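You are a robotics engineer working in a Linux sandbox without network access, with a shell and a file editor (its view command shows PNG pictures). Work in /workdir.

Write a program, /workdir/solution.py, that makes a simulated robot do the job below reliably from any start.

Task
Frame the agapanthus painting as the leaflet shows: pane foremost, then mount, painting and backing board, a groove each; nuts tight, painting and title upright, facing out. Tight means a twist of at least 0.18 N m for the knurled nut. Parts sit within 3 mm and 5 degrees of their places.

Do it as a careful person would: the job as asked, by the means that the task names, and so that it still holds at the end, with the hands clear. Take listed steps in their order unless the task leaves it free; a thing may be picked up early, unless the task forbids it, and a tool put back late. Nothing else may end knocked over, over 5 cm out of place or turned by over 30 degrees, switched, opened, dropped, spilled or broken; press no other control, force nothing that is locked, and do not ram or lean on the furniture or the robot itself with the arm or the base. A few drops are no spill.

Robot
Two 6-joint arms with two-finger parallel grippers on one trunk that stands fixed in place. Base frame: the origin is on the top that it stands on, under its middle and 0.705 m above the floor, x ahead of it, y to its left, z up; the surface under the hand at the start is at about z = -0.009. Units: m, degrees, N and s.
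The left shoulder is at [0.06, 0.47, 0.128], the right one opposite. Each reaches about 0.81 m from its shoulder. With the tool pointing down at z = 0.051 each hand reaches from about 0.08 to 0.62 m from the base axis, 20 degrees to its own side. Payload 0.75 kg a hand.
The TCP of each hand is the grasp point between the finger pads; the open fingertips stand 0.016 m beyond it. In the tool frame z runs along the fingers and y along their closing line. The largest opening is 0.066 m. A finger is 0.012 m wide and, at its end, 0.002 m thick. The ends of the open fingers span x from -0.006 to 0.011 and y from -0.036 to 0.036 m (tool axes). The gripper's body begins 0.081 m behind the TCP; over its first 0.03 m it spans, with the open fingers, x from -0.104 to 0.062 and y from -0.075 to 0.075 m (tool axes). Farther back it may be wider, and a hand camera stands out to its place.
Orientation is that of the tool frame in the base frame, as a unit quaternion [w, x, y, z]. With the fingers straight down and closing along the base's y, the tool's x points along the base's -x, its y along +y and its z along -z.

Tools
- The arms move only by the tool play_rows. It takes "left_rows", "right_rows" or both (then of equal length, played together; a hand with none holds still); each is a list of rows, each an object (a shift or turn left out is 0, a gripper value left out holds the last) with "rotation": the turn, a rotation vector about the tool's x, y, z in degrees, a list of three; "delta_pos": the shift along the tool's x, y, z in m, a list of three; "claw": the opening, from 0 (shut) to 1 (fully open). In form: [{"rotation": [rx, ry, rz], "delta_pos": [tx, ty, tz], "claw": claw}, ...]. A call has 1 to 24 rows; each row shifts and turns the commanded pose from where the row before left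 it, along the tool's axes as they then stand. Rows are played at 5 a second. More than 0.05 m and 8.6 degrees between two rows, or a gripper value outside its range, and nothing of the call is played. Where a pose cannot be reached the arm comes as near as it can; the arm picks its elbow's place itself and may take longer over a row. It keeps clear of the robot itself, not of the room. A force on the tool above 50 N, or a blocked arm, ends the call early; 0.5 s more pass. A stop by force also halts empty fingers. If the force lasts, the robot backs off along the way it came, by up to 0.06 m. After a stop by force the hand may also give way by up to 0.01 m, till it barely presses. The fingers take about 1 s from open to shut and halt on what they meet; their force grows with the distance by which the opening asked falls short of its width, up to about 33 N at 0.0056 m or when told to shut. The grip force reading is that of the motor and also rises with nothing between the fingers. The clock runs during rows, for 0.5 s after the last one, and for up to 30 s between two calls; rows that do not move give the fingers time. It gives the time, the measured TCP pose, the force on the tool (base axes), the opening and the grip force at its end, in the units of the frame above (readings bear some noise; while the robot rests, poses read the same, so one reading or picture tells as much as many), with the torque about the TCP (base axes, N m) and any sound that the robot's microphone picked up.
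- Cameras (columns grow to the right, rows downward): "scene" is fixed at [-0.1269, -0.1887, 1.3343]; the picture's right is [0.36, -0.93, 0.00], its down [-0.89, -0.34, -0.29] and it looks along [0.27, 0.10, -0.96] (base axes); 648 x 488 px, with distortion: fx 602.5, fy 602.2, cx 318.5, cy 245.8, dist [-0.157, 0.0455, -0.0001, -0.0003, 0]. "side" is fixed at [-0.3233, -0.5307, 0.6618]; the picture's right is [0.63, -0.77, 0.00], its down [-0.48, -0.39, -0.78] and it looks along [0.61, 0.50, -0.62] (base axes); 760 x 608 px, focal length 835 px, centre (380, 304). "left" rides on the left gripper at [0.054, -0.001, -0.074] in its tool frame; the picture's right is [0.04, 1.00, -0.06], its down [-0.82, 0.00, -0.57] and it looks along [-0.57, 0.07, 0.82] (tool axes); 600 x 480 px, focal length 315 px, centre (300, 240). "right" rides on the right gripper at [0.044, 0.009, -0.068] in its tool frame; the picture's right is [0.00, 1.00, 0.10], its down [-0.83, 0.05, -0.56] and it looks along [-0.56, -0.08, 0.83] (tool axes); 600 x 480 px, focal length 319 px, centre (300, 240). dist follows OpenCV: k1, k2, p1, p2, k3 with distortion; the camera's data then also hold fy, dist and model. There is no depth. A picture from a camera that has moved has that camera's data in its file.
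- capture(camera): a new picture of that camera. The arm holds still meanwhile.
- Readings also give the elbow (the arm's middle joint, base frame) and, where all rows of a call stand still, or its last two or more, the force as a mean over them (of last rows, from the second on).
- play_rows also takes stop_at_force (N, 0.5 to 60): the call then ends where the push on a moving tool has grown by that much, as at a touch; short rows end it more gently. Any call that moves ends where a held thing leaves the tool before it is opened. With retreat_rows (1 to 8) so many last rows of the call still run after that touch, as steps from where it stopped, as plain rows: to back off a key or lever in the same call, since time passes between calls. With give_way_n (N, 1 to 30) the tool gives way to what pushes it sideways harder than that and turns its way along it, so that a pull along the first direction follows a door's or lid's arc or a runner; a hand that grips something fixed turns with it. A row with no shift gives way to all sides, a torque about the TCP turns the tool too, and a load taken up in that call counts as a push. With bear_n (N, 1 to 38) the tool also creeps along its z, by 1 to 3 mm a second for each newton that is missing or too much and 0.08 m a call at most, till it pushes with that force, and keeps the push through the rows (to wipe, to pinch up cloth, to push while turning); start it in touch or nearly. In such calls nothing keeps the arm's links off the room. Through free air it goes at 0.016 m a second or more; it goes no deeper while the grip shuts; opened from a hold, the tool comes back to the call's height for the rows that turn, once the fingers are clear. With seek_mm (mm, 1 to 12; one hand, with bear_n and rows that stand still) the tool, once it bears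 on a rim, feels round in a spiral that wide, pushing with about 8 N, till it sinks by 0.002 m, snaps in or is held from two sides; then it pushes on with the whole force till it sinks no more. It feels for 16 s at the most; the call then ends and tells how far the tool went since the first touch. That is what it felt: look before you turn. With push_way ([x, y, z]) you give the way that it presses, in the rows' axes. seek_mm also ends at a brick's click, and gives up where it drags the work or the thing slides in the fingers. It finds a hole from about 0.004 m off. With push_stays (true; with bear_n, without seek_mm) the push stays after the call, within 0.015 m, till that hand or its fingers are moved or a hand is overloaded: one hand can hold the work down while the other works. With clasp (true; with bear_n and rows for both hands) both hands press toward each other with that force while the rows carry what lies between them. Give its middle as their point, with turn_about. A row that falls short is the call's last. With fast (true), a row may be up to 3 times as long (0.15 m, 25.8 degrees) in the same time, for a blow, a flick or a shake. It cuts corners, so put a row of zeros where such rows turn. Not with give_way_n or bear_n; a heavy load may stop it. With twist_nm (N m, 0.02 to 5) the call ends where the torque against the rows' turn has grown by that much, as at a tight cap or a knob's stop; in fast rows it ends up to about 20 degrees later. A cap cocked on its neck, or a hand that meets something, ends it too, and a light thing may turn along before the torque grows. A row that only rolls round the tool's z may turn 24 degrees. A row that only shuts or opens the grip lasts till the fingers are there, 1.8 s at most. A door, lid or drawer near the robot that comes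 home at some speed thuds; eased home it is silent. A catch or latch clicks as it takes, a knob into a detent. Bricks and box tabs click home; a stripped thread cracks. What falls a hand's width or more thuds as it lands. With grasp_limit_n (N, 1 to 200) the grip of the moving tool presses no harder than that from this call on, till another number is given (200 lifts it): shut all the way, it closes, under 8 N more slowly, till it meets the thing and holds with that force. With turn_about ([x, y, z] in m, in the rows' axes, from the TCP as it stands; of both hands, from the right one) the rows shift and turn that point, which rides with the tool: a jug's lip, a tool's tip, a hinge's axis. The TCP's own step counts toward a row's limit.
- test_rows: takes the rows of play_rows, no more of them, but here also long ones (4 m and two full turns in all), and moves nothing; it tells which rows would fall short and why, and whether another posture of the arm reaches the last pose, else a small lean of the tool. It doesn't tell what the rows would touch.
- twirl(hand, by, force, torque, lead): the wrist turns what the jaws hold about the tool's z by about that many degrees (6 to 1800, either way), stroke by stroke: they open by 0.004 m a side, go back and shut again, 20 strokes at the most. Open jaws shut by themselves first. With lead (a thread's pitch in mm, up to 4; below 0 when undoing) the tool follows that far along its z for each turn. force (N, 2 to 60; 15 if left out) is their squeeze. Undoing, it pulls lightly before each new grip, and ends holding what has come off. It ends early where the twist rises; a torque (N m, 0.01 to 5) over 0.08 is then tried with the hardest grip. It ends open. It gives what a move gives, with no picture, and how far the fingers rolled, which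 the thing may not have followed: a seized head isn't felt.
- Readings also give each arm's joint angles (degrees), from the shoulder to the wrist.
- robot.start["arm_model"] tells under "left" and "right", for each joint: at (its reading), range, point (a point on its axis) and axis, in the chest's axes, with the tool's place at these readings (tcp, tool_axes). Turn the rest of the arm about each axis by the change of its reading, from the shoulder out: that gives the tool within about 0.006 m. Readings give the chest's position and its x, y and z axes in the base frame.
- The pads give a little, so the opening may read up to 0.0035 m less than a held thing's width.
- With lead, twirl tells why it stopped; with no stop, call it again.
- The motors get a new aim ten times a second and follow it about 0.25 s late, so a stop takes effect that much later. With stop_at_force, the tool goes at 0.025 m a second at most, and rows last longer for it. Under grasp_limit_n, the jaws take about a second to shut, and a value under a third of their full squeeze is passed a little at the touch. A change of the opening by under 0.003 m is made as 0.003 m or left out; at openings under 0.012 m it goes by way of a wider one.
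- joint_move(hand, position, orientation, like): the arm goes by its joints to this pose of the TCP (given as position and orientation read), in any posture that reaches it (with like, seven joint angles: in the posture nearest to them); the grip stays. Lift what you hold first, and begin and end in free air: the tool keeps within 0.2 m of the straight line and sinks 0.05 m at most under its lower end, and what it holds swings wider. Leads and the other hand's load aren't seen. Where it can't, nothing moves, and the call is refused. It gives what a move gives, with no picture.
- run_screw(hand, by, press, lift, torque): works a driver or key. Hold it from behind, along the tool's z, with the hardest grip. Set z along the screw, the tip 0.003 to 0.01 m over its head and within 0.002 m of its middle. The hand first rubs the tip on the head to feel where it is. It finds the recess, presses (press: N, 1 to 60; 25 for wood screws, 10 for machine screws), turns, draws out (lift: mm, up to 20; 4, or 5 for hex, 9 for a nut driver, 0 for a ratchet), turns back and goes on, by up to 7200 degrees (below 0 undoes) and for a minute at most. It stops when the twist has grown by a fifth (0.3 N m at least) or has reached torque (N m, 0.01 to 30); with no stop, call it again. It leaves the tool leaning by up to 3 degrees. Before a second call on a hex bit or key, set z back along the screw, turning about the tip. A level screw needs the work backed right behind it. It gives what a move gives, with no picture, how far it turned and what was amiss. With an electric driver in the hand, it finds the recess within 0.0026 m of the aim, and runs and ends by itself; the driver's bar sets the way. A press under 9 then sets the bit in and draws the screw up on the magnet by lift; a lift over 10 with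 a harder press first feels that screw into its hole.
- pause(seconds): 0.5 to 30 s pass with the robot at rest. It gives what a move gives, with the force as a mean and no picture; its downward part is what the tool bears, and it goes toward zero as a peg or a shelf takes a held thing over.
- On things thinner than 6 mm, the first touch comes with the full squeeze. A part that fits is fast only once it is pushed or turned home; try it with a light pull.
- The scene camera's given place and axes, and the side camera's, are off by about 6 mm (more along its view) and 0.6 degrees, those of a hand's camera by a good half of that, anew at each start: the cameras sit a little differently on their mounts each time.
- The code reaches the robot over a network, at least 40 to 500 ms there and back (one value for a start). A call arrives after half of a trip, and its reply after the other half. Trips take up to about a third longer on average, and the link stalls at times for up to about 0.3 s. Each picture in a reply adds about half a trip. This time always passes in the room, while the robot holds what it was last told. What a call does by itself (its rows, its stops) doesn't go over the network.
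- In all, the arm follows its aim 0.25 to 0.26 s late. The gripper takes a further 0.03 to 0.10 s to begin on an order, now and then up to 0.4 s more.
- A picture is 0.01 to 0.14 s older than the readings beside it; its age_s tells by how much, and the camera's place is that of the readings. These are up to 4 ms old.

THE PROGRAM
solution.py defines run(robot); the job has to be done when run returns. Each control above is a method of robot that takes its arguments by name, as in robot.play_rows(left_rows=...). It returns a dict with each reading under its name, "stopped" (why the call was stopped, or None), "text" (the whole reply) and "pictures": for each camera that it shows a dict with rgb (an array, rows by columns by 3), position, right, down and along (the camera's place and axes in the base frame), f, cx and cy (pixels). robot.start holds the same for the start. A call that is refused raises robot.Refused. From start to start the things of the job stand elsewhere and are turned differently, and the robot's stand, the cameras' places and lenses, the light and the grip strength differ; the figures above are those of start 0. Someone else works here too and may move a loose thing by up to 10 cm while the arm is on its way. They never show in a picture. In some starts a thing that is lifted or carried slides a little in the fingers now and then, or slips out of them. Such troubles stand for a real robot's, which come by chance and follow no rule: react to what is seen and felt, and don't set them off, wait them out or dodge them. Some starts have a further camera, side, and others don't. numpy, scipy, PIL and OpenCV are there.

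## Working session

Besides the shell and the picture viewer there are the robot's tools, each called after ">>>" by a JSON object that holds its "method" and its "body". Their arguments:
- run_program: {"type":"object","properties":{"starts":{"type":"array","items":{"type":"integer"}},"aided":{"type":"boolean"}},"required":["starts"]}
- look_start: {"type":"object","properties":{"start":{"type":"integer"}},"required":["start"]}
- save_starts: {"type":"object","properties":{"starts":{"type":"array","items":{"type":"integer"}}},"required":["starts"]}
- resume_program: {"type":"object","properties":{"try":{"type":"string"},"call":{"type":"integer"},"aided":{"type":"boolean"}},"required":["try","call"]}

Start 0 reads:
clock: 0.0
left_position: [0.2905, -0.0018, 0.2241]
left_orientation: [-0.003, 0.001, 1.0, 0.008]
left_ft_force: [0.3, 0.4, -0.2]
left_moment: [-0.05, -0.02, 0.0]
left_gripper_width: 0.066
left_grip_force: 0.0
left_joint angles: [64.0, 47.5, 0.0, 15.3, 0.0, 118.1, 63.9]
left_elbow: [0.1751, 0.2351, 0.2872]
right_position: [0.2994, -0.4441, 0.2817]
right_orientation: [-0.004, 0.0, 1.0, 0.0]
right_ft_force: [0.5, 0.4, 0.0]
right_moment: [0.02, 0.03, 0.04]
right_gripper_width: 0.066
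right_grip_force: 0.0
right_joint angles: [6.2, -21.1, 0.0, 101.2, 0.0, 100.5, 6.1]
right_elbow: [0.0079, -0.476, 0.429]
chest position: [-0.0, -0.0001, 0.128]
chest axes: [[1.0, 0.0, 0.0], [0.0, 1.0, 0.0], [0.0, 0.0, 1.0]]
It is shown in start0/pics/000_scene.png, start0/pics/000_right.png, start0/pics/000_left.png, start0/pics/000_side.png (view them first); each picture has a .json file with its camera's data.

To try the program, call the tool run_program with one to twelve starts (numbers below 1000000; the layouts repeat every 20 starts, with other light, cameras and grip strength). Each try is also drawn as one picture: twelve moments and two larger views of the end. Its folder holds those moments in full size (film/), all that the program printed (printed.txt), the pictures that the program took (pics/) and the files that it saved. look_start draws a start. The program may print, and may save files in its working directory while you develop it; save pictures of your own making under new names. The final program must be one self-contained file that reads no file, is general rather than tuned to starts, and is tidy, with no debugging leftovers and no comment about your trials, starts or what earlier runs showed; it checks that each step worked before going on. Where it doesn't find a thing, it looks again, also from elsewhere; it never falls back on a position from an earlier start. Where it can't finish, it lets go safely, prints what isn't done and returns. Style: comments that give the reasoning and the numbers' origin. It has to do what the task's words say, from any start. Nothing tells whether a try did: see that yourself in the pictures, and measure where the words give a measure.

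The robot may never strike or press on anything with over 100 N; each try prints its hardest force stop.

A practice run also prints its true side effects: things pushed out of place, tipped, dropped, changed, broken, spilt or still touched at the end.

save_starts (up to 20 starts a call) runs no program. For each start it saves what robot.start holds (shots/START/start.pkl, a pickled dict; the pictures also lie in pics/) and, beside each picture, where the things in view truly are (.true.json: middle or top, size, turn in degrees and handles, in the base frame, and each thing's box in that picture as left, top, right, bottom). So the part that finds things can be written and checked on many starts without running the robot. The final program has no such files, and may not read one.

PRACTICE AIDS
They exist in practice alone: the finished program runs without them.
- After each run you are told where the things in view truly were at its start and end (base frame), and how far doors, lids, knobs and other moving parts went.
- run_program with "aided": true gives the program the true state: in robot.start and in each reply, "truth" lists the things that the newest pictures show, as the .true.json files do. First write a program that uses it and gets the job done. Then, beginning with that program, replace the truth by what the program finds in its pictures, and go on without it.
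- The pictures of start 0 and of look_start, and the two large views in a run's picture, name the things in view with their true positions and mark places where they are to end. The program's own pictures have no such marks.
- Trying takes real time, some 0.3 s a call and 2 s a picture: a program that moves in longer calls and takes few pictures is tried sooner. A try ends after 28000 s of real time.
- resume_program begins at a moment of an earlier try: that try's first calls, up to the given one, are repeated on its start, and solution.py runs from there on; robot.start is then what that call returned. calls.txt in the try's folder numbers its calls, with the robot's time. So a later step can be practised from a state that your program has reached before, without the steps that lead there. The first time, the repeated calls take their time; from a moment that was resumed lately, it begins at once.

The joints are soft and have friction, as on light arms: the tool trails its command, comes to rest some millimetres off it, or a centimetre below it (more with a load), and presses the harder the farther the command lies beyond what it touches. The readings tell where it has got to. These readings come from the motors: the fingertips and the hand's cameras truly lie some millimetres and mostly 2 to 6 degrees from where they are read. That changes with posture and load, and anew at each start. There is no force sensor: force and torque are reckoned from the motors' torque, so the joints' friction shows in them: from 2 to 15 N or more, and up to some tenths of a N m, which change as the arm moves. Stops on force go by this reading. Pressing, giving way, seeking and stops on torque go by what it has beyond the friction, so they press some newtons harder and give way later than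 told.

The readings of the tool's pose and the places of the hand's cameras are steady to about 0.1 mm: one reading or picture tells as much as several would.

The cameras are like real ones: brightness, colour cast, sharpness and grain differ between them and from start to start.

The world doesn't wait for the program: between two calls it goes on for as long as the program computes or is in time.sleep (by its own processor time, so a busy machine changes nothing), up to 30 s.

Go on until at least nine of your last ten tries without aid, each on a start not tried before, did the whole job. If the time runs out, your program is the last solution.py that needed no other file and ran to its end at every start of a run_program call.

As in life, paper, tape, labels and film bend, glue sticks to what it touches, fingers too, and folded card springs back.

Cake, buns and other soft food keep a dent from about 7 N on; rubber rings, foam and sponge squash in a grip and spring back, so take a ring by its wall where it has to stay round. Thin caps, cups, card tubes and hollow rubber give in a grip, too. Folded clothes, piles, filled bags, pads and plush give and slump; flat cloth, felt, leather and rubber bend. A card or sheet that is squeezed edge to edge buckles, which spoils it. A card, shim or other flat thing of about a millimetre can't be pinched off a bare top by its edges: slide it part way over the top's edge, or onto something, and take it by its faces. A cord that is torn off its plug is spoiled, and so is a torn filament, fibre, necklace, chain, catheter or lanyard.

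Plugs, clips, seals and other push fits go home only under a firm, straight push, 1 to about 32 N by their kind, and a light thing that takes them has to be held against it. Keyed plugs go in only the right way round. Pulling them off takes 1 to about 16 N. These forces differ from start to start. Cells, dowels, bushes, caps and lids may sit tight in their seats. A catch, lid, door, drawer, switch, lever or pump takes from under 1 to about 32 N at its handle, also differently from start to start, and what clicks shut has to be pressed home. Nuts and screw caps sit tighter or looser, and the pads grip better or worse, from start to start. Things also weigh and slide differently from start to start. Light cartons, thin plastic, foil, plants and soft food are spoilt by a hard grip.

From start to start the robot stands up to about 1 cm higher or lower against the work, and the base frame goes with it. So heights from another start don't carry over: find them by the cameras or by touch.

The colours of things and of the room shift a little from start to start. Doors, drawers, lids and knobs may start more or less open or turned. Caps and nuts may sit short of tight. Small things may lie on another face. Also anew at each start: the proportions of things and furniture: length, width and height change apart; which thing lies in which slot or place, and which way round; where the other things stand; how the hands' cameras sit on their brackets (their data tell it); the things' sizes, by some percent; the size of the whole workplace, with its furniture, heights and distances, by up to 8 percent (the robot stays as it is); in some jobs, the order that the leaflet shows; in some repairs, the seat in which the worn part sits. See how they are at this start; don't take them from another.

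```bash
cd /workdir && ls -laR . | head -50 && cat start0/pics/*.json && nproc && free -g && python3 -c "import cv2, scipy, numpy; print(cv2.__version__, scipy.__version__, numpy.__version__)"; python3 --version; pip list 2>/dev/null
```

```text
.:
total 16
drwxr-xr-x  4 agent agent 4096 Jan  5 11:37 .
drwxr-xr-x 22 root  root  4096 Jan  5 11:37 ..
drwxr-xr-x  2 agent agent 4096 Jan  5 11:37 pics
drwxr-xr-x  3 agent agent 4096 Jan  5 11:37 start0

./pics:
total 8
drwxr-xr-x 2 agent agent 4096 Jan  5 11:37 .
drwxr-xr-x 4 agent agent 4096 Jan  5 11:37 ..

./start0:
total 12
drwxr-xr-x 3 agent agent 4096 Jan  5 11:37 .
drwxr-xr-x 4 agent agent 4096 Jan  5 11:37 ..
drwxr-xr-x 2 agent agent 4096 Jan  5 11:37 pics

./start0/pics:
total 1968
drwxr-xr-x 2 agent agent   4096 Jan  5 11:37 .
drwxr-xr-x 3 agent agent   4096 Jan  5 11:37 ..
-rw-r--r-- 1 agent agent    198 Jan  1  1970 000_left.json
-rw-r--r-- 1 agent agent 445621 Jan  1  1970 000_left.png
-rw-r--r-- 1 agent agent    196 Jan  1  1970 000_right.json
-rw-r--r-- 1 agent agent 398437 Jan  1  1970 000_right.png
-rw-r--r-- 1 agent agent    279 Jan  1  1970 000_scene.json
-rw-r--r-- 1 agent agent 476613 Jan  1  1970 000_scene.png
-rw-r--r-- 1 agent agent    200 Jan  1  1970 000_side.json
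-rw-r--r-- 1 agent agent 661775 Jan  1  1970 000_side.png
{"position": [0.2383, -0.0034, 0.2999], "right": [-0.0389, 0.9962, 0.077], "down": [0.827, -0.0112, 0.5621], "along": [0.5609, 0.0856, -0.8235], "f": 314.9, "cx": 300.0, "cy": 240.0, "age_s": 0.022}{"position": [0.2552, -0.4341, 0.35], "right": [0.0007, 0.9953, -0.097], "down": [0.8342, 0.0529, 0.5488], "along": [0.5513, -0.0813, -0.8303], "f": 319.1, "cx": 300.0, "cy": 240.0, "age_s": 0.03}{"position": [-0.1269, -0.1887, 1.3343], "right": [0.3597, -0.9331, 0.0], "down": [-0.8927, -0.3442, -0.2911], "along": [0.2716, 0.1047, -0.9567], "f": 602.5, "cx": 318.5, "cy": 245.8, "fy": 602.2, "dist": [-0.157, 0.0455, -0.0001, -0.0003, 0], "model": "radial", "age_s": 0.101}{"position": [-0.3233, -0.5307, 0.6618], "right": [0.6328, -0.7743, 0.0], "down": [-0.4801, -0.3924, -0.7846], "along": [0.6075, 0.4965, -0.6201], "f": 835.2, "cx": 380.0, "cy": 304.0, "age_s": 0.113}2
               total        used        free      shared  buff/cache   available
Mem:               3           0           3           0           0           3
Swap:              0           0           0
4.12.0 1.16.1 2.3.5
Python 3.13.15
```

View /workdir/start0/pics/000_scene.png

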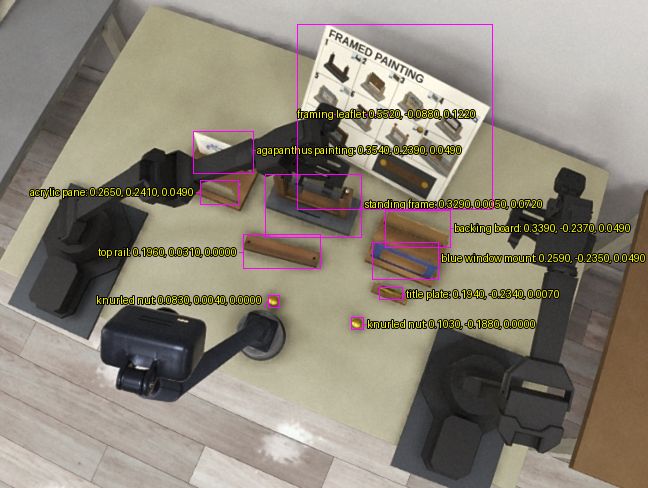

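View /workdir/start0/pics/000_right.png

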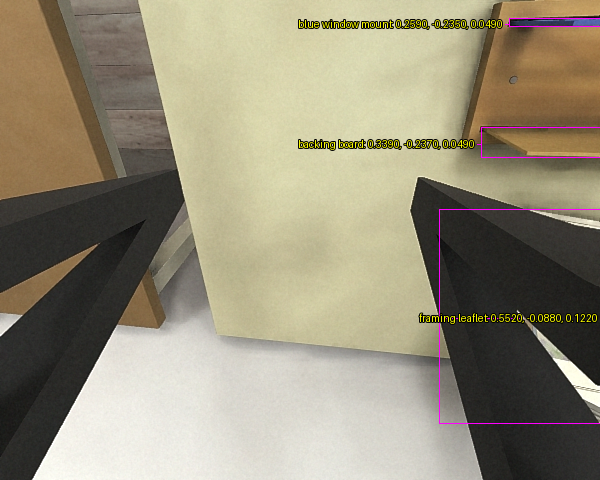

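View /workdir/start0/pics/000_left.png

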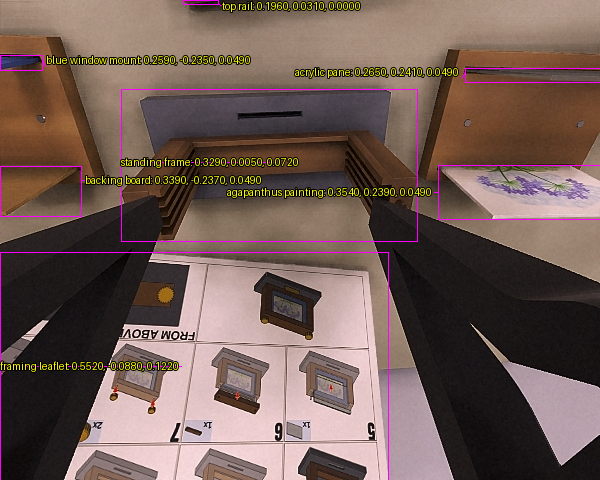

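View /workdir/start0/pics/000_side.png

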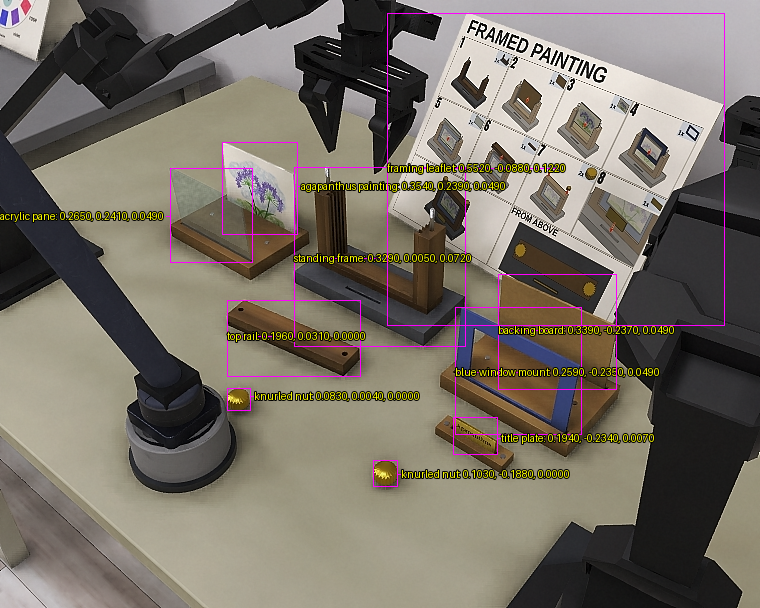

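>>> {"method": "save_starts", "body": {"starts": [0,1,2,3,4,5,6,7,8,9,10,11,12,13,14,15,16,17,18,19]}}

```text
shots/0: start.pkl, pics/000_scene.true.json, pics/000_right.true.json, pics/000_left.true.json, pics/000_side.true.json
shots/1: start.pkl, pics/000_scene.true.json, pics/000_right.true.json, pics/000_left.true.json, pics/000_side.true.json
shots/2: start.pkl, pics/000_scene.true.json, pics/000_right.true.json, pics/000_left.true.json, pics/000_side.true.json
shots/3: start.pkl, pics/000_scene.true.json, pics/000_right.true.json, pics/000_left.true.json, pics/000_side.true.json
shots/4: start.pkl, pics/000_scene.true.json, pics/000_right.true.json, pics/000_left.true.json, pics/000_side.true.json
shots/5: start.pkl, pics/000_scene.true.json, pics/000_right.true.json, pics/000_left.true.json, pics/000_side.true.json
shots/6: start.pkl, pics/000_scene.true.json, pics/000_right.true.json, pics/000_left.true.json, pics/000_side.true.json
shots/7: start.pkl, pics/000_scene.true.json, pics/000_right.true.json, pics/000_left.true.json, pics/000_side.true.json
shots/8: start.pkl, pics/000_scene.true.json, pics/000_right.true.json, pics/000_left.true.json, pics/000_side.true.json
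shots/9: start.pkl, pics/000_scene.true.json, pics/000_right.true.json, pics/000_left.true.json, pics/000_side.true.json
shots/10: start.pkl, pics/000_scene.true.json, pics/000_right.true.json, pics/000_left.true.json, pics/000_side.true.json
shots/11: start.pkl, pics/000_scene.true.json, pics/000_right.true.json, pics/000_left.true.json, pics/000_side.true.json
shots/12: start.pkl, pics/000_scene.true.json, pics/000_right.true.json, pics/000_left.true.json, pics/000_side.true.json
shots/13: start.pkl, pics/000_scene.true.json, pics/000_right.true.json, pics/000_left.true.json, pics/000_side.true.json
shots/14: start.pkl, pics/000_scene.true.json, pics/000_right.true.json, pics/000_left.true.json, pics/000_side.true.json
shots/15: start.pkl, pics/000_scene.true.json, pics/000_right.true.json, pics/000_left.true.json, pics/000_side.true.json
shots/16: start.pkl, pics/000_scene.true.json, pics/000_right.true.json, pics/000_left.true.json, pics/000_side.true.json
shots/17: start.pkl, pics/000_scene.true.json, pics/000_right.true.json, pics/000_left.true.json, pics/000_side.true.json
shots/18: start.pkl, pics/000_scene.true.json, pics/000_right.true.json, pics/000_left.true.json, pics/000_side.true.json
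shots/19: start.pkl, pics/000_scene.true.json, pics/000_right.true.json, pics/000_left.true.json, pics/000_side.true.json
```

```bash
cd /workdir && ls -la shots/0 shots/0/pics && cat shots/0/pics/000_scene.true.json && echo && cat shots/0/pics/000_left.true.json && python3 -c "
import pickle
s=pickle.load(open('shots/0/start.pkl','rb'))
for k,v in s.items():
    if k=='pictures':
        for c,p in v.items(): print(c,{kk:(vv if kk!='rgb' else vv.shape) for kk,vv in p.items()})
    else: print(repr(k),':',v)
"
```

```text
shots/0:
total 3988
drwxr-xr-x  3 agent agent    4096 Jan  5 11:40 .
drwxr-xr-x 22 agent agent    4096 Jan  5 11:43 ..
drwxr-xr-x  2 agent agent    4096 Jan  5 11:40 pics
-rw-r--r--  1 agent agent 4068074 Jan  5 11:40 start.pkl

shots/0/pics:
total 2012
drwxr-xr-x 2 agent agent   4096 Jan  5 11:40 .
drwxr-xr-x 3 agent agent   4096 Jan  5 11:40 ..
-rw-r--r-- 1 agent agent    198 Jan  1  1970 000_left.json
-rw-r--r-- 1 agent agent 456997 Jan  1  1970 000_left.png
-rw-r--r-- 1 agent agent   1683 Jan  1  1970 000_left.true.json
-rw-r--r-- 1 agent agent    196 Jan  1  1970 000_right.json
-rw-r--r-- 1 agent agent 421764 Jan  1  1970 000_right.png
-rw-r--r-- 1 agent agent   1582 Jan  1  1970 000_right.true.json
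-rw-r--r-- 1 agent agent    279 Jan  1  1970 000_scene.json
-rw-r--r-- 1 agent agent 478305 Jan  1  1970 000_scene.png
-rw-r--r-- 1 agent agent   1786 Jan  1  1970 000_scene.true.json
-rw-r--r-- 1 agent agent    200 Jan  1  1970 000_side.json
-rw-r--r-- 1 agent agent 659365 Jan  1  1970 000_side.png
-rw-r--r-- 1 agent agent   1786 Jan  1  1970 000_side.true.json
{"time_s": 0.0, "things": [{"name": "standing frame", "centre": [0.329, 0.005, 0.072], "size": [0.207, 0.089, 0.162], "yaw": -89.0, "tilt": 0, "foot_top_z": [-0.009, 0.153], "box": [265, 174, 361, 237]}, {"name": "acrylic pane", "centre": [0.265, 0.241, 0.049], "size": [0.141, 0.003, 0.106], "yaw": -91.0, "tilt": 2, "foot_top_z": [-0.004, 0.102], "box": [200, 180, 238, 204]}, {"name": "blue window mount", "centre": [0.259, -0.235, 0.049], "size": [0.141, 0.003, 0.106], "yaw": -91.0, "tilt": 2, "foot_top_z": [-0.004, 0.102], "box": [372, 242, 438, 279]}, {"name": "agapanthus painting", "centre": [0.354, 0.239, 0.049], "size": [0.141, 0.003, 0.106], "yaw": -91.0, "tilt": 3, "foot_top_z": [-0.004, 0.102], "box": [193, 131, 253, 173]}, {"name": "backing board", "centre": [0.339, -0.237, 0.049], "size": [0.141, 0.003, 0.106], "yaw": -91.0, "tilt": 2, "foot_top_z": [-0.004, 0.102], "box": [385, 210, 450, 247]}, {"name": "top rail", "centre": [0.196, 0.031, 0.0], "size": [0.173, 0.034, 0.018], "yaw": -83.0, "tilt": 0, "foot_top_z": [-0.009, 0.009], "box": [243, 234, 320, 268]}, {"name": "title plate", "centre": [0.194, -0.234, 0.007], "size": [0.053, 0.003, 0.024], "yaw": -91.0, "tilt": 0, "foot_top_z": [-0.005, 0.019], "box": [379, 287, 402, 299]}, {"name": "knurled nut", "centre": [0.083, 0.004, 0.0], "size": [0.023, 0.023, 0.018], "yaw": 54.0, "tilt": 0, "foot_top_z": [-0.009, 0.009], "box": [268, 295, 279, 307]}, {"name":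 "knurled nut", "centre": [0.103, -0.188, 0.0], "size": [0.023, 0.023, 0.018], "yaw": -159.0, "tilt": 0, "foot_top_z": [-0.009, 0.009], "box": [351, 317, 363, 329]}, {"name": "framing leaflet", "centre": [0.552, -0.088, 0.122], "size": [0.388, 0.19, 0.263], "yaw": -100.0, "tilt": 0, "foot_top_z": [-0.009, 0.254], "box": [297, 24, 492, 209]}]}
{"time_s": 0.0, "things": [{"name": "standing frame", "centre": [0.329, 0.005, 0.072], "size": [0.207, 0.089, 0.162], "yaw": -89.0, "tilt": 0, "foot_top_z": [-0.009, 0.153], "box": [121, 89, 417, 241]}, {"name": "acrylic pane", "centre": [0.265, 0.241, 0.049], "size": [0.141, 0.003, 0.106], "yaw": -91.0, "tilt": 2, "foot_top_z": [-0.004, 0.102], "box": [465, 68, 600, 82]}, {"name": "blue window mount", "centre": [0.259, -0.235, 0.049], "size": [0.141, 0.003, 0.106], "yaw": -91.0, "tilt": 2, "foot_top_z": [-0.004, 0.102], "box": [0, 55, 42, 70]}, {"name": "agapanthus painting", "centre": [0.354, 0.239, 0.049], "size": [0.141, 0.003, 0.106], "yaw": -91.0, "tilt": 3, "foot_top_z": [-0.004, 0.102], "box": [438, 165, 600, 219]}, {"name": "backing board", "centre": [0.339, -0.237, 0.049], "size": [0.141, 0.003, 0.106], "yaw": -91.0, "tilt": 2, "foot_top_z": [-0.004, 0.102], "box": [0, 166, 81, 216]}, {"name": "top rail", "centre": [0.196, 0.031, 0.0], "size": [0.173, 0.034, 0.018], "yaw": -83.0, "tilt": 0, "foot_top_z": [-0.009, 0.009], "box": [183, 0, 218, 4]}, {"name": "title plate", "centre": [0.194, -0.234, 0.007], "size": [0.053, 0.003, 0.024], "yaw": -91.0, "tilt": 0, "foot_top_z": [-0.005, 0.019]}, {"name": "knurled nut", "centre": [0.083, 0.004, 0.0], "size": [0.023, 0.023, 0.018], "yaw": 54.0, "tilt": 0, "foot_top_z": [-0.009, 0.009]}, {"name": "knurled nut", "centre": [0.103, -0.188, 0.0], "size": [0.023, 0.023, 0.018], "yaw": -159.0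, "tilt": 0, "foot_top_z": [-0.009, 0.009]}, {"name": "framing leaflet", "centre": [0.552, -0.088, 0.122], "size": [0.388, 0.19, 0.263], "yaw": -100.0, "tilt": 0, "foot_top_z": [-0.009, 0.254], "box": [0, 252, 388, 480]}]}'stopped' : None
'text' : clock: 0.0
left_position: [0.2905, -0.0018, 0.2241]
left_orientation: [-0.003, 0.001, 1.0, 0.008]
left_ft_force: [0.3, 0.4, -0.2]
left_moment: [-0.05, -0.02, 0.0]
left_gripper_width: 0.066
left_grip_force: 0.0
left_joint angles: [64.0, 47.5, 0.0, 15.3, 0.0, 118.1, 63.9]
left_elbow: [0.1751, 0.2351, 0.2872]
right_position: [0.2994, -0.4441, 0.2817]
right_orientation: [-0.004, 0.0, 1.0, 0.0]
right_ft_force: [0.5, 0.4, 0.0]
right_moment: [0.02, 0.03, 0.04]
right_gripper_width: 0.066
right_grip_force: 0.0
right_joint angles: [6.2, -21.1, 0.0, 101.2, 0.0, 100.5, 6.1]
right_elbow: [0.0079, -0.476, 0.429]
chest position: [-0.0, -0.0001, 0.128]
chest axes: [[1.0, 0.0, 0.0], [0.0, 1.0, 0.0], [0.0, 0.0, 1.0]]
'clock' : 0.0
'left_position' : [0.2905, -0.0018, 0.2241]
'left_orientation' : [-0.003, 0.001, 1.0, 0.008]
'left_ft_force' : [0.3, 0.4, -0.2]
'left_moment' : [-0.05, -0.02, 0.0]
'left_gripper_width' : 0.066
'left_grip_force' : 0.0
'left_joint angles' : [64.0, 47.5, 0.0, 15.3, 0.0, 118.1, 63.9]
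'left_elbow' : [0.1751, 0.2351, 0.2872]
'right_position' : [0.2994, -0.4441, 0.2817]
'right_orientation' : [-0.004, 0.0, 1.0, 0.0]
'right_ft_force' : [0.5, 0.4, 0.0]
'right_moment' : [0.02, 0.03, 0.04]
'right_gripper_width' : 0.066
'right_grip_force' : 0.0
'right_joint angles' : [6.2, -21.1, 0.0, 101.2, 0.0, 100.5, 6.1]
'right_elbow' : [0.0079, -0.476, 0.429]
'chest position' : [-0.0, -0.0001, 0.128]
'chest axes' : [[1.0, 0.0, 0.0], [0.0, 1.0, 0.0], [0.0, 0.0, 1.0]]
scene {'position': array([-0.1269, -0.1887,  1.3343]), 'right': array([ 0.3597, -0.9331,  0.    ]), 'down': array([-0.8927, -0.3442, -0.2911]), 'along': array([ 0.2716,  0.1047, -0.9567]), 'f': 602.5, 'cx': 318.5, 'cy': 245.8, 'fy': 602.2, 'dist': array([-1.57e-01,  4.55e-02, -1.00e-04, -3.00e-04,  0.00e+00]), 'model': 'radial', 'age_s': 0.101, 'rgb': (488, 648, 3)}
right {'position': array([ 0.2552, -0.4341,  0.35  ]), 'right': array([ 7.000e-04,  9.953e-01, -9.700e-02]), 'down': array([0.8342, 0.0529, 0.5488]), 'along': array([ 0.5513, -0.0813, -0.8303]), 'f': 319.1, 'cx': 300.0, 'cy': 240.0, 'age_s': 0.03, 'rgb': (480, 600, 3)}
left {'position': array([ 0.2383, -0.0034,  0.2999]), 'right': array([-0.0389,  0.9962,  0.077 ]), 'down': array([ 0.827 , -0.0112,  0.5621]), 'along': array([ 0.5609,  0.0856, -0.8235]), 'f': 314.9, 'cx': 300.0, 'cy': 240.0, 'age_s': 0.022, 'rgb': (480, 600, 3)}
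side {'position': array([-0.3233, -0.5307,  0.6618]), 'right': array([ 0.6328, -0.7743,  0.    ]), 'down': array([-0.4801, -0.3924, -0.7846]), 'along': array([ 0.6075,  0.4965, -0.6201]), 'f': 835.2, 'cx': 380.0, 'cy': 304.0, 'age_s': 0.113, 'rgb': (608, 760, 3)}
'arm_model' : {'left': {'at': [63.99, 47.53, 0.0, 15.29, -0.02, 118.13, 63.87], 'range': [[-175.0, 175.0], [-104.0, 70.0], [0.0, 0.0], [2.0, 178.0], [-175.0, 175.0], [-105.0, 126.0], [-175.0, 175.0]], 'point': [[0.06, 0.47, -0.048], [0.06, 0.47, 0.0], [0.06, 0.47, 0.0], [0.1747, 0.235, 0.1587], [0.2527, 0.0751, 0.25], [0.2917, -0.0049, 0.2957], [0.2909, -0.0033, 0.191]], 'axis': [[0.0, 0.0, -1.0], [0.8987, 0.4385, 0.0], [0.0, 0.0, 0.0], [0.8987, 0.4385, 0.0], [-0.3901, 0.7995, -0.4568], [0.8987, 0.4386, 0.0003], [0.007, -0.0151, 0.9999]], 'slides': [False, False, False, False, False, False, False], 'tcp': [0.2904, -0.0019, 0.096], 'tool_axes': [[-1.0, 0.0011, 0.0062], [0.0012, 0.9999, 0.0151], [-0.0062, 0.0151, -0.9999]]}, 'right': {'at': [6.17, -21.13, 0.0, 101.17, 0.04, 100.54, 6.09], 'range': [[-175.0, 175.0], [-104.0, 70.0], [0.0, 0.0], [2.0, 178.0], [-175.0, 175.0], [-105.0, 126.0], [-175.0, 175.0]], 'point': [[0.06, -0.47, -0.048], [0.06, -0.47, 0.0], [0.06, -0.47, 0.0], [0.0077, -0.4757, 0.3013], [0.2035, -0.4545, 0.3359], [0.3015, -0.4439, 0.3532], [0.3004, -0.4439, 0.2485]], 'axis': [[0.0, 0.0, 1.0], [-0.1075, 0.9942, 0.0], [0.0, 0.0, 0.0], [-0.1075, 0.9942, 0.0], [0.9792, 0.1059, 0.173], [-0.1076, 0.9942, 0.0006], [-0.0101, -0.0005, -0.9999]], 'slides': [False, False, False, False, False, False, False], 'tcp': [0.2995, -0.444, 0.1535], 'tool_axes': [[-1.0, -0.0006, 0.0093], [-0.0007, 1.0, -0.0005], [-0.0093, -0.0005, -1.0]]}}
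```

```bash
cd /workdir && python3 -c "
import json,pickle
for s in range(20):
    t=json.load(open(f'shots/{s}/pics/000_scene.true.json'))
    st=pickle.load(open(f'shots/{s}/start.pkl','rb'))
    print('start',s, st['left_position'], st['right_position'], st['pictures']['scene']['position'], st['pictures']['scene']['f'],st['pictures']['side']['position'], st['arm_model']['left']['point'][0], st['chest position'])
    for th in t['things']:
        print('   %-22s'%th['name'],th['centre'],th['size'],th['yaw'],th['tilt'],th['foot_top_z'], [k for k in th if k not in ('name','centre','size','yaw','tilt','foot_top_z','box')])
" | head -120
```

```text
start 0 [0.2905, -0.0018, 0.2241] [0.2994, -0.4441, 0.2817] [-0.1269 -0.1887  1.3343] 602.5 [-0.3233 -0.5307  0.6618] [0.06, 0.47, -0.048] [-0.0, -0.0001, 0.128]
   standing frame         [0.329, 0.005, 0.072] [0.207, 0.089, 0.162] -89.0 0 [-0.009, 0.153] []
   acrylic pane           [0.265, 0.241, 0.049] [0.141, 0.003, 0.106] -91.0 2 [-0.004, 0.102] []
   blue window mount      [0.259, -0.235, 0.049] [0.141, 0.003, 0.106] -91.0 2 [-0.004, 0.102] []
   agapanthus painting    [0.354, 0.239, 0.049] [0.141, 0.003, 0.106] -91.0 3 [-0.004, 0.102] []
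   backing board          [0.339, -0.237, 0.049] [0.141, 0.003, 0.106] -91.0 2 [-0.004, 0.102] []
   top rail               [0.196, 0.031, 0.0] [0.173, 0.034, 0.018] -83.0 0 [-0.009, 0.009] []
   title plate            [0.194, -0.234, 0.007] [0.053, 0.003, 0.024] -91.0 0 [-0.005, 0.019] []
   knurled nut            [0.083, 0.004, 0.0] [0.023, 0.023, 0.018] 54.0 0 [-0.009, 0.009] []
   knurled nut            [0.103, -0.188, 0.0] [0.023, 0.023, 0.018] -159.0 0 [-0.009, 0.009] []
   framing leaflet        [0.552, -0.088, 0.122] [0.388, 0.19, 0.263] -100.0 0 [-0.009, 0.254] []
start 1 [0.3517, 0.0463, 0.2323] [0.3042, -0.2879, 0.2781] [0.1382 0.0635 1.0137] 548.4 [-0.1001  0.7559  1.0438] [0.06, 0.47, -0.048] [0.0, -0.0001, 0.1283]
   standing frame         [0.402, 0.023, 0.085] [0.215, 0.093, 0.179] -90.0 0 [-0.004, 0.174] []
   acrylic pane           [0.377, 0.239, 0.059] [0.147, 0.003, 0.116] -97.0 2 [0.001, 0.118] []
   blue window mount      [0.325, -0.221, 0.059] [0.147, 0.003, 0.116] -97.0 2 [0.001, 0.118] []
   agapanthus painting    [0.469, 0.228, 0.059] [0.147, 0.003, 0.116] -97.0 3 [0.001, 0.118] []
   backing board          [0.408, -0.231, 0.059] [0.147, 0.003, 0.116] -97.0 2 [0.001, 0.118] []
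   top rail               [0.248, 0.023, 0.006] [0.18, 0.035, 0.02] -22.0 0 [-0.004, 0.016] []
   title plate            [0.247, -0.212, 0.013] [0.055, 0.003, 0.027] -97.0 0 [0.0, 0.027] []
   knurled nut            [0.501, 0.323, 0.006] [0.024, 0.024, 0.02] 174.0 0 [-0.004, 0.016] []
   knurled nut            [0.505, -0.078, 0.006] [0.024, 0.024, 0.02] 153.0 0 [-0.004, 0.016] []
   framing leaflet        [0.693, 0.052, 0.132] [0.441, 0.208, 0.272] -101.0 0 [-0.004, 0.268] []
start 2 [0.3443, 0.0833, 0.2264] [0.3735, -0.2657, 0.2271] [ 0.3009 -0.0922  1.0384] 523.6 [-0.2584 -0.4338  0.6243] [0.06, 0.47, -0.048] [0.0001, -0.0, 0.1281]
   standing frame         [0.404, 0.057, 0.071] [0.216, 0.093, 0.155] -72.0 0 [-0.007, 0.149] []
   acrylic pane           [0.326, 0.335, 0.049] [0.147, 0.003, 0.101] -89.0 3 [-0.002, 0.1] []
   blue window mount      [0.336, -0.171, 0.049] [0.147, 0.003, 0.101] -89.0 2 [-0.002, 0.1] []
   agapanthus painting    [0.414, 0.337, 0.049] [0.147, 0.003, 0.101] -89.0 3 [-0.002, 0.1] []
   backing board          [0.424, -0.169, 0.049] [0.147, 0.003, 0.101] -89.0 2 [-0.002, 0.1] []
   top rail               [0.248, 0.158, 0.002] [0.18, 0.035, 0.017] -76.0 0 [-0.007, 0.011] []
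   title plate            [0.267, -0.172, 0.009] [0.055, 0.003, 0.023] -89.0 0 [-0.003, 0.02] []
   knurled nut            [0.123, 0.036, 0.002] [0.025, 0.025, 0.017] 10.0 0 [-0.007, 0.011] []
   knurled nut            [0.184, 0.02, 0.002] [0.025, 0.025, 0.017] 15.0 0 [-0.007, 0.011] []
   framing leaflet        [0.638, 0.189, 0.136] [0.42, 0.205, 0.285] -102.0 0 [-0.007, 0.278] []
start 3 [0.3947, 0.4693, 0.2042] [0.2509, -0.3356, 0.3607] [-0.0512  0.0231  1.0507] 439.7 [-0.4737 -0.62    0.9844] [0.06, 0.47, -0.048] [-0.0, -0.0002, 0.1282]
   standing frame         [0.285, 0.052, 0.077] [0.214, 0.092, 0.161] -122.0 0 [-0.003, 0.158] []
   acrylic pane           [0.239, 0.295, 0.054] [0.146, 0.003, 0.105] -92.0 2 [0.002, 0.107] []
   blue window mount      [0.228, -0.167, 0.054] [0.146, 0.003, 0.105] -92.0 2 [0.002, 0.107] []
   agapanthus painting    [0.326, 0.292, 0.054] [0.146, 0.003, 0.105] -92.0 3 [0.002, 0.107] []
   backing board          [0.312, -0.169, 0.054] [0.146, 0.003, 0.105] -92.0 2 [0.002, 0.107] []
   top rail               [0.119, 0.076, 0.006] [0.179, 0.035, 0.018] 92.0 0 [-0.003, 0.015] []
   title plate            [0.144, -0.164, 0.013] [0.054, 0.003, 0.024] -92.0 0 [0.001, 0.025] []
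   knurled nut            [0.046, 0.269, 0.006] [0.024, 0.024, 0.018] -166.0 0 [-0.003, 0.015] []
   knurled nut            [0.167, -0.296, 0.006] [0.024, 0.024, 0.018] 5.0 0 [-0.003, 0.015] []
start 4 [0.3247, 0.1431, 0.2318] [0.3152, -0.1619, 0.2321] [0.1115 0.4155 0.9951] 485.7 [ 0.7826 -0.4354  0.67  ] [0.06, 0.47, -0.048] [-0.0003, -0.0001, 0.1281]
   standing frame         [0.452, 0.135, 0.077] [0.228, 0.098, 0.157] -78.0 0 [-0.002, 0.155] []
   acrylic pane           [0.332, 0.369, 0.054] [0.155, 0.003, 0.102] -85.0 3 [0.003, 0.105] []
   blue window mount      [0.372, -0.099, 0.054] [0.155, 0.003, 0.102] -85.0 0 [0.003, 0.105] []
   agapanthus painting    [0.43, 0.377, 0.054] [0.155, 0.003, 0.102] -85.0 3 [0.003, 0.105] []
   backing board          [0.463, -0.092, 0.054] [0.155, 0.003, 0.102] -85.0 3 [0.003, 0.105] []
   top rail               [0.121, 0.118, 0.007] [0.19, 0.037, 0.018] 86.0 0 [-0.002, 0.016] []
   title plate            [0.298, -0.105, 0.014] [0.058, 0.003, 0.023] -85.0 0 [0.002, 0.026] []
   knurled nut            [0.248, 0.421, 0.007] [0.026, 0.026, 0.018] -101.0 0 [-0.002, 0.016] []
   knurled nut            [0.594, -0.111, 0.007] [0.026, 0.026, 0.018] 42.0 0 [-0.002, 0.016] []
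   framing leaflet        [0.676, 0.239, 0.132] [0.426, 0.189, 0.268] -79.0 0 [-0.002, 0.266] []
start 5 [0.3405, 0.0982, 0.2248] [0.3248, -0.1421, 0.2463] [-0.0032 -0.209   0.9491] 503.1 [0.1487 0.8284 0.3417] [0.06, 0.47, -0.048] [0.0001, -0.0001, 0.128]
   standing frame         [0.301, 0.018, 0.066] [0.214, 0.092, 0.146] 83.0 0 [-0.007, 0.139] []
   acrylic pane           [0.315, -0.199, 0.045] [0.146, 0.003, 0.095] -96.0 3 [-0.002, 0.093] []
   blue window mount      [0.23, -0.19, 0.046] [0.146, 0.003, 0.095] -96.0 0 [-0.002, 0.093] []
   agapanthus painting    [0.365, 0.213, 0.045] [0.146, 0.003, 0.095] -96.0 4 [-0.002, 0.093] []
   backing board          [0.274, 0.223, 0.045] [0.146, 0.003, 0.095] -96.0 3 [-0.002, 0.093] []
   top rail               [0.11, 0.151, 0.002] [0.179, 0.035, 0.016] -54.0 0 [-0.007, 0.01] []
   title plate            [0.167, -0.183, 0.008] [0.054, 0.003, 0.022] -96.0 0 [-0.003, 0.019] []
   knurled nut            [0.153, -0.097, 0.002] [0.024, 0.024, 0.016] -41.0 0 [-0.007, 0.01] []
   knurled nut            [0.375, -0.047, 0.002] [0.024, 0.024, 0.016] -147.0 0 [-0.007, 0.01] []
   framing leaflet        [0.535, -0.099, 0.119] [0.415, 0.168, 0.251] -97.0 0 [-0.007, 0.245] []
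start 6 [0.289, 0.028, 0.2278] [0.2946, -0.2978, 0.3484] [1.1440e-01 1.0000e-03 1.0071e+00] 468.3 [ 0.1338 -0.7489  0.4155] [0.06, 0.47, -0.048] [0.0002, 0.0, 0.128]
   standing frame         [0.189, 0.148, 0.072] [0.214, 0.092, 0.155] -180.0 0 [-0.005, 0.15] []
   acrylic pane           [0.267, 0.303, 0.05] [0.146, 0.003, 0.101] -90.0 2 [0.0, 0.101] []
   blue window mount      [0.26, -0.17, 0.05] [0.146, 0.003, 0.101] -90.0 2 [0.0, 0.101] []
   agapanthus painting    [0.35, 0.302, 0.05] [0.146, 0.003, 0.101] -90.0 3 [0.0, 0.101] []
   backing board          [0.348, -0.171, 0.05] [0.146, 0.003, 0.101] -90.0 2 [0.0, 0.101] []
   top rail               [0.27, 0.004, 0.004] [0.179, 0.035, 0.017] 21.0 0 [-0.005, 0.012] []
   title plate            [0.201, -0.17, 0.01] [0.055, 0.003, 0.023] -90.0 0 [-0.001, 0.022] []
   knurled nut            [0.12, -0.024, 0.004] [0.024, 0.024, 0.017] -35.0 0 [-0.005, 0.012] []
   knurled nut            [0.109, -0.245, 0.004] [0.024, 0.024, 0.017] 60.0 0 [-0.005, 0.012] []
   framing leaflet        [0.548, 0.055, 0.128] [0.391, 0.167, 0.266] -80.0 0 [-0.005, 0.261] []
start 7 [0.2904, 0.006, 0.2211] [0.2999, -0.2916, 0.3474] [0.1126 0.1013 0.9681] 567.3 [0.5815 0.5416 0.7105] [0.06, 0.47, -0.048] [0.0, 0.0001, 0.1279]
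   standing frame         [0.367, 0.034, 0.062] [0.214, 0.092, 0.141] 66.0 0 [-0.008, 0.132] []
   acrylic pane           [0.308, 0.255, 0.042] [0.146, 0.003, 0.092] -92.0 3 [-0.004, 0.088] []
   blue window mount      [0.297, -0.178, 0.042] [0.146, 0.003, 0.092] -92.0 0 [-0.004, 0.088] []
   agapanthus painting    [0.4, 0.252, 0.042] [0.146, 0.003, 0.092] -92.0 3 [-0.004, 0.088] []
   backing board          [0.382, -0.18, 0.042] [0.146, 0.003, 0.092] -92.0 3 [-0.004, 0.088] []
   top rail               [0.202, 0.088, -0.001] [0.179, 0.035, 0.016] 56.0 0 [-0.008, 0.007] []
   title plate            [0.232, -0.176, 0.006] [0.054, 0.003, 0.021] -92.0 0 [-0.005, 0.016] []
   knurled nut            [0.43, 0.164, -0.001] [0.024, 0.024, 0.016] -18.0 0 [-0.008, 0.007] []
   knurled nut            [0.212, -0.117, -0.001] [0.024, 0.024, 0.016] -2.0 0 [-0.008, 0.007] []
   framing leaflet        [0.641, 0.039, 0.114] [0.407, 0.166, 0.246] -90.0 0 [-0.008, 0.237] []
start 8 [0.3965, 0.4695, 0.2717] [0.3213, -0.4732, 0.2756] [-0.0306  0.0062  1.1407] 466.5 [-0.3821  0.5529  1.2552] [0.06, 0.47, -0.048] [-0.0, -0.0, 0.1281]
   standing frame         [0.311, -0.055, 0.074] [0.205, 0.088, 0.153] 110.0 0 [-0.002, 0.151] []
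   acrylic pane           [0.314, -0.309, 0.052] [0.14, 0.003, 0.1] -90.0 3 [0.003, 0.102] []
   blue window mount      [0.234, -0.308, 0.052] [0.14, 0.003, 0.1] -90.0 2 [0.003, 0.102] []
   agapanthus painting    [0.321, 0.146, 0.052] [0.14, 0.003, 0.1] -90.0 3 [0.003, 0.102] []
   backing board          [0.233, 0.146, 0.052] [0.14, 0.003, 0.1] -90.0 2 [0.003, 0.102] []
   top rail               [0.054, -0.125, 0.006] [0.171, 0.034, 0.017] -3.0 0 [-0.002, 0.015] []
   title plate            [0.167, -0.308, 0.013] [0.052, 0.003, 0.023] -90.0 0 [0.002, 0.024] []
   knurled nut            [0.2, -0.117, 0.006] [0.023, 0.023, 0.017] 110.0 0 [-0.002, 0.015] []
   knurled nut            [0.08, -0.176, 0.006] [0.023, 0.023, 0.017] 60.0 0 [-0.002, 0.015] []
start 9 [0.3963, 0.4707, 0.2651] [0.349, -0.4026, 0.2693] [-0.0921 -0.0571  1.0231] 464.6 [-0.1736  0.6615  1.1881] [0.06, 0.47, -0.048] [-0.0001, -0.0001, 0.1282]
   standing frame         [0.351, 0.026, 0.079] [0.221, 0.095, 0.166] -96.0 0 [-0.004, 0.162] []
   acrylic pane           [0.303, 0.276, 0.055] [0.151, 0.003, 0.108] -87.0 2 [0.001, 0.109] []
   blue window mount      [0.329, -0.207, 0.055] [0.151, 0.003, 0.108] -87.0 2 [0.001, 0.109] []
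   agapanthus painting    [0.393, 0.28, 0.055] [0.151, 0.003, 0.108] -87.0 3 [0.001, 0.109] []
   backing board          [0.416, -0.203, 0.055] [0.151, 0.003, 0.108] -87.0 2 [0.001, 0.109] []
   top rail               [0.216, 0.055, 0.005] [0.185, 0.036, 0.019] 53.0 0 [-0.004, 0.014] []
   title plate            [0.257, -0.21, 0.012] [0.056, 0.003, 0.025] -87.0 0 [0.0, 0.025] []
   knurled nut            [0.451, 0.284, 0.005] [0.025, 0.025, 0.019] 162.0 0 [-0.004, 0.014] []
   knurled nut            [0.193, -0.282, 0.005] [0.025, 0.025, 0.019] -141.0 0 [-0.004, 0.014] []
start 10 [0.3965, 0.4695, 0.2671] [0.3136, -0.345, 0.2719] [-0.0064 -0.0127  1.0358] 436.8 [0.0286 0.6221 0.8448] [0.06, 0.47, -0.048] [0.0001, -0.0002, 0.128]
   standing frame         [0.386, -0.002, 0.086] [0.213, 0.092, 0.176] -104.0 0 [-0.002, 0.174] []
   acrylic pane           [0.296, 0.238, 0.061] [0.145, 0.003, 0.115] -91.0 2 [0.003, 0.118] []
   blue window mount      [0.289, -0.227, 0.061] [0.145, 0.003, 0.115] -91.0 2 [0.003, 0.118] []
   agapanthus painting    [0.388, 0.235, 0.061] [0.145, 0.003, 0.115] -91.0 3 [0.003, 0.118] []
   backing board          [0.372, -0.229, 0.061] [0.145, 0.003, 0.115] -91.0 2 [0.003, 0.118] []
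   top rail               [0.171, 0.026, 0.008] [0.178, 0.035, 0.02] -59.0 0 [-0.002, 0.018] []
   title plate            [0.206, -0.225, 0.015] [0.054, 0.003, 0.026] -91.0 0 [0.002, 0.029] []
   knurled nut            [0.449, 0.155, 0.008] [0.024, 0.024, 0.02] 8.0 0 [-0.002, 0.018] []
   knurled nut            [0.523, -0.189, 0.008] [0.024, 0.024, 0.02] -72.0 0 [-0.002, 0.018] []
start 11 [0.3503, 0.0573, 0.2342] [0.3445, -0.2373, 0.2344] [0.0716 0.0183 1.0035] 506.9 [-0.1594  1.2396  1.1189] [0.06, 0.47, -0.048] [-0.0001, -0.0, 0.1278]
   standing frame         [0.42, 0.03, 0.084] [0.221, 0.095, 0.172] -85.0 0 [-0.002, 0.17] []
   acrylic pane           [0.42, -0.191, 0.059] [0.15, 0.003, 0.112] -85.0 3 [0.003, 0.116] []Exception ignored on flushing sys.stdout:
BrokenPipeError: [Errno 32] Broken pipe
```

```bash
cd /workdir && mkdir -p v && python3 -c "
import cv2,numpy as np
for cam in ['scene','side']:
  for k in range(2):
    ims=[cv2.resize(cv2.imread(f'shots/{s}/pics/000_{cam}.png'),(648,488)) for s in range(k*9,k*9+9)]
    cv2.imwrite(f'v/{cam}{k}.png',np.vstack([np.hstack(ims[i*3:i*3+3]) for i in range(3)]))
"
```

```text
(no output)
```

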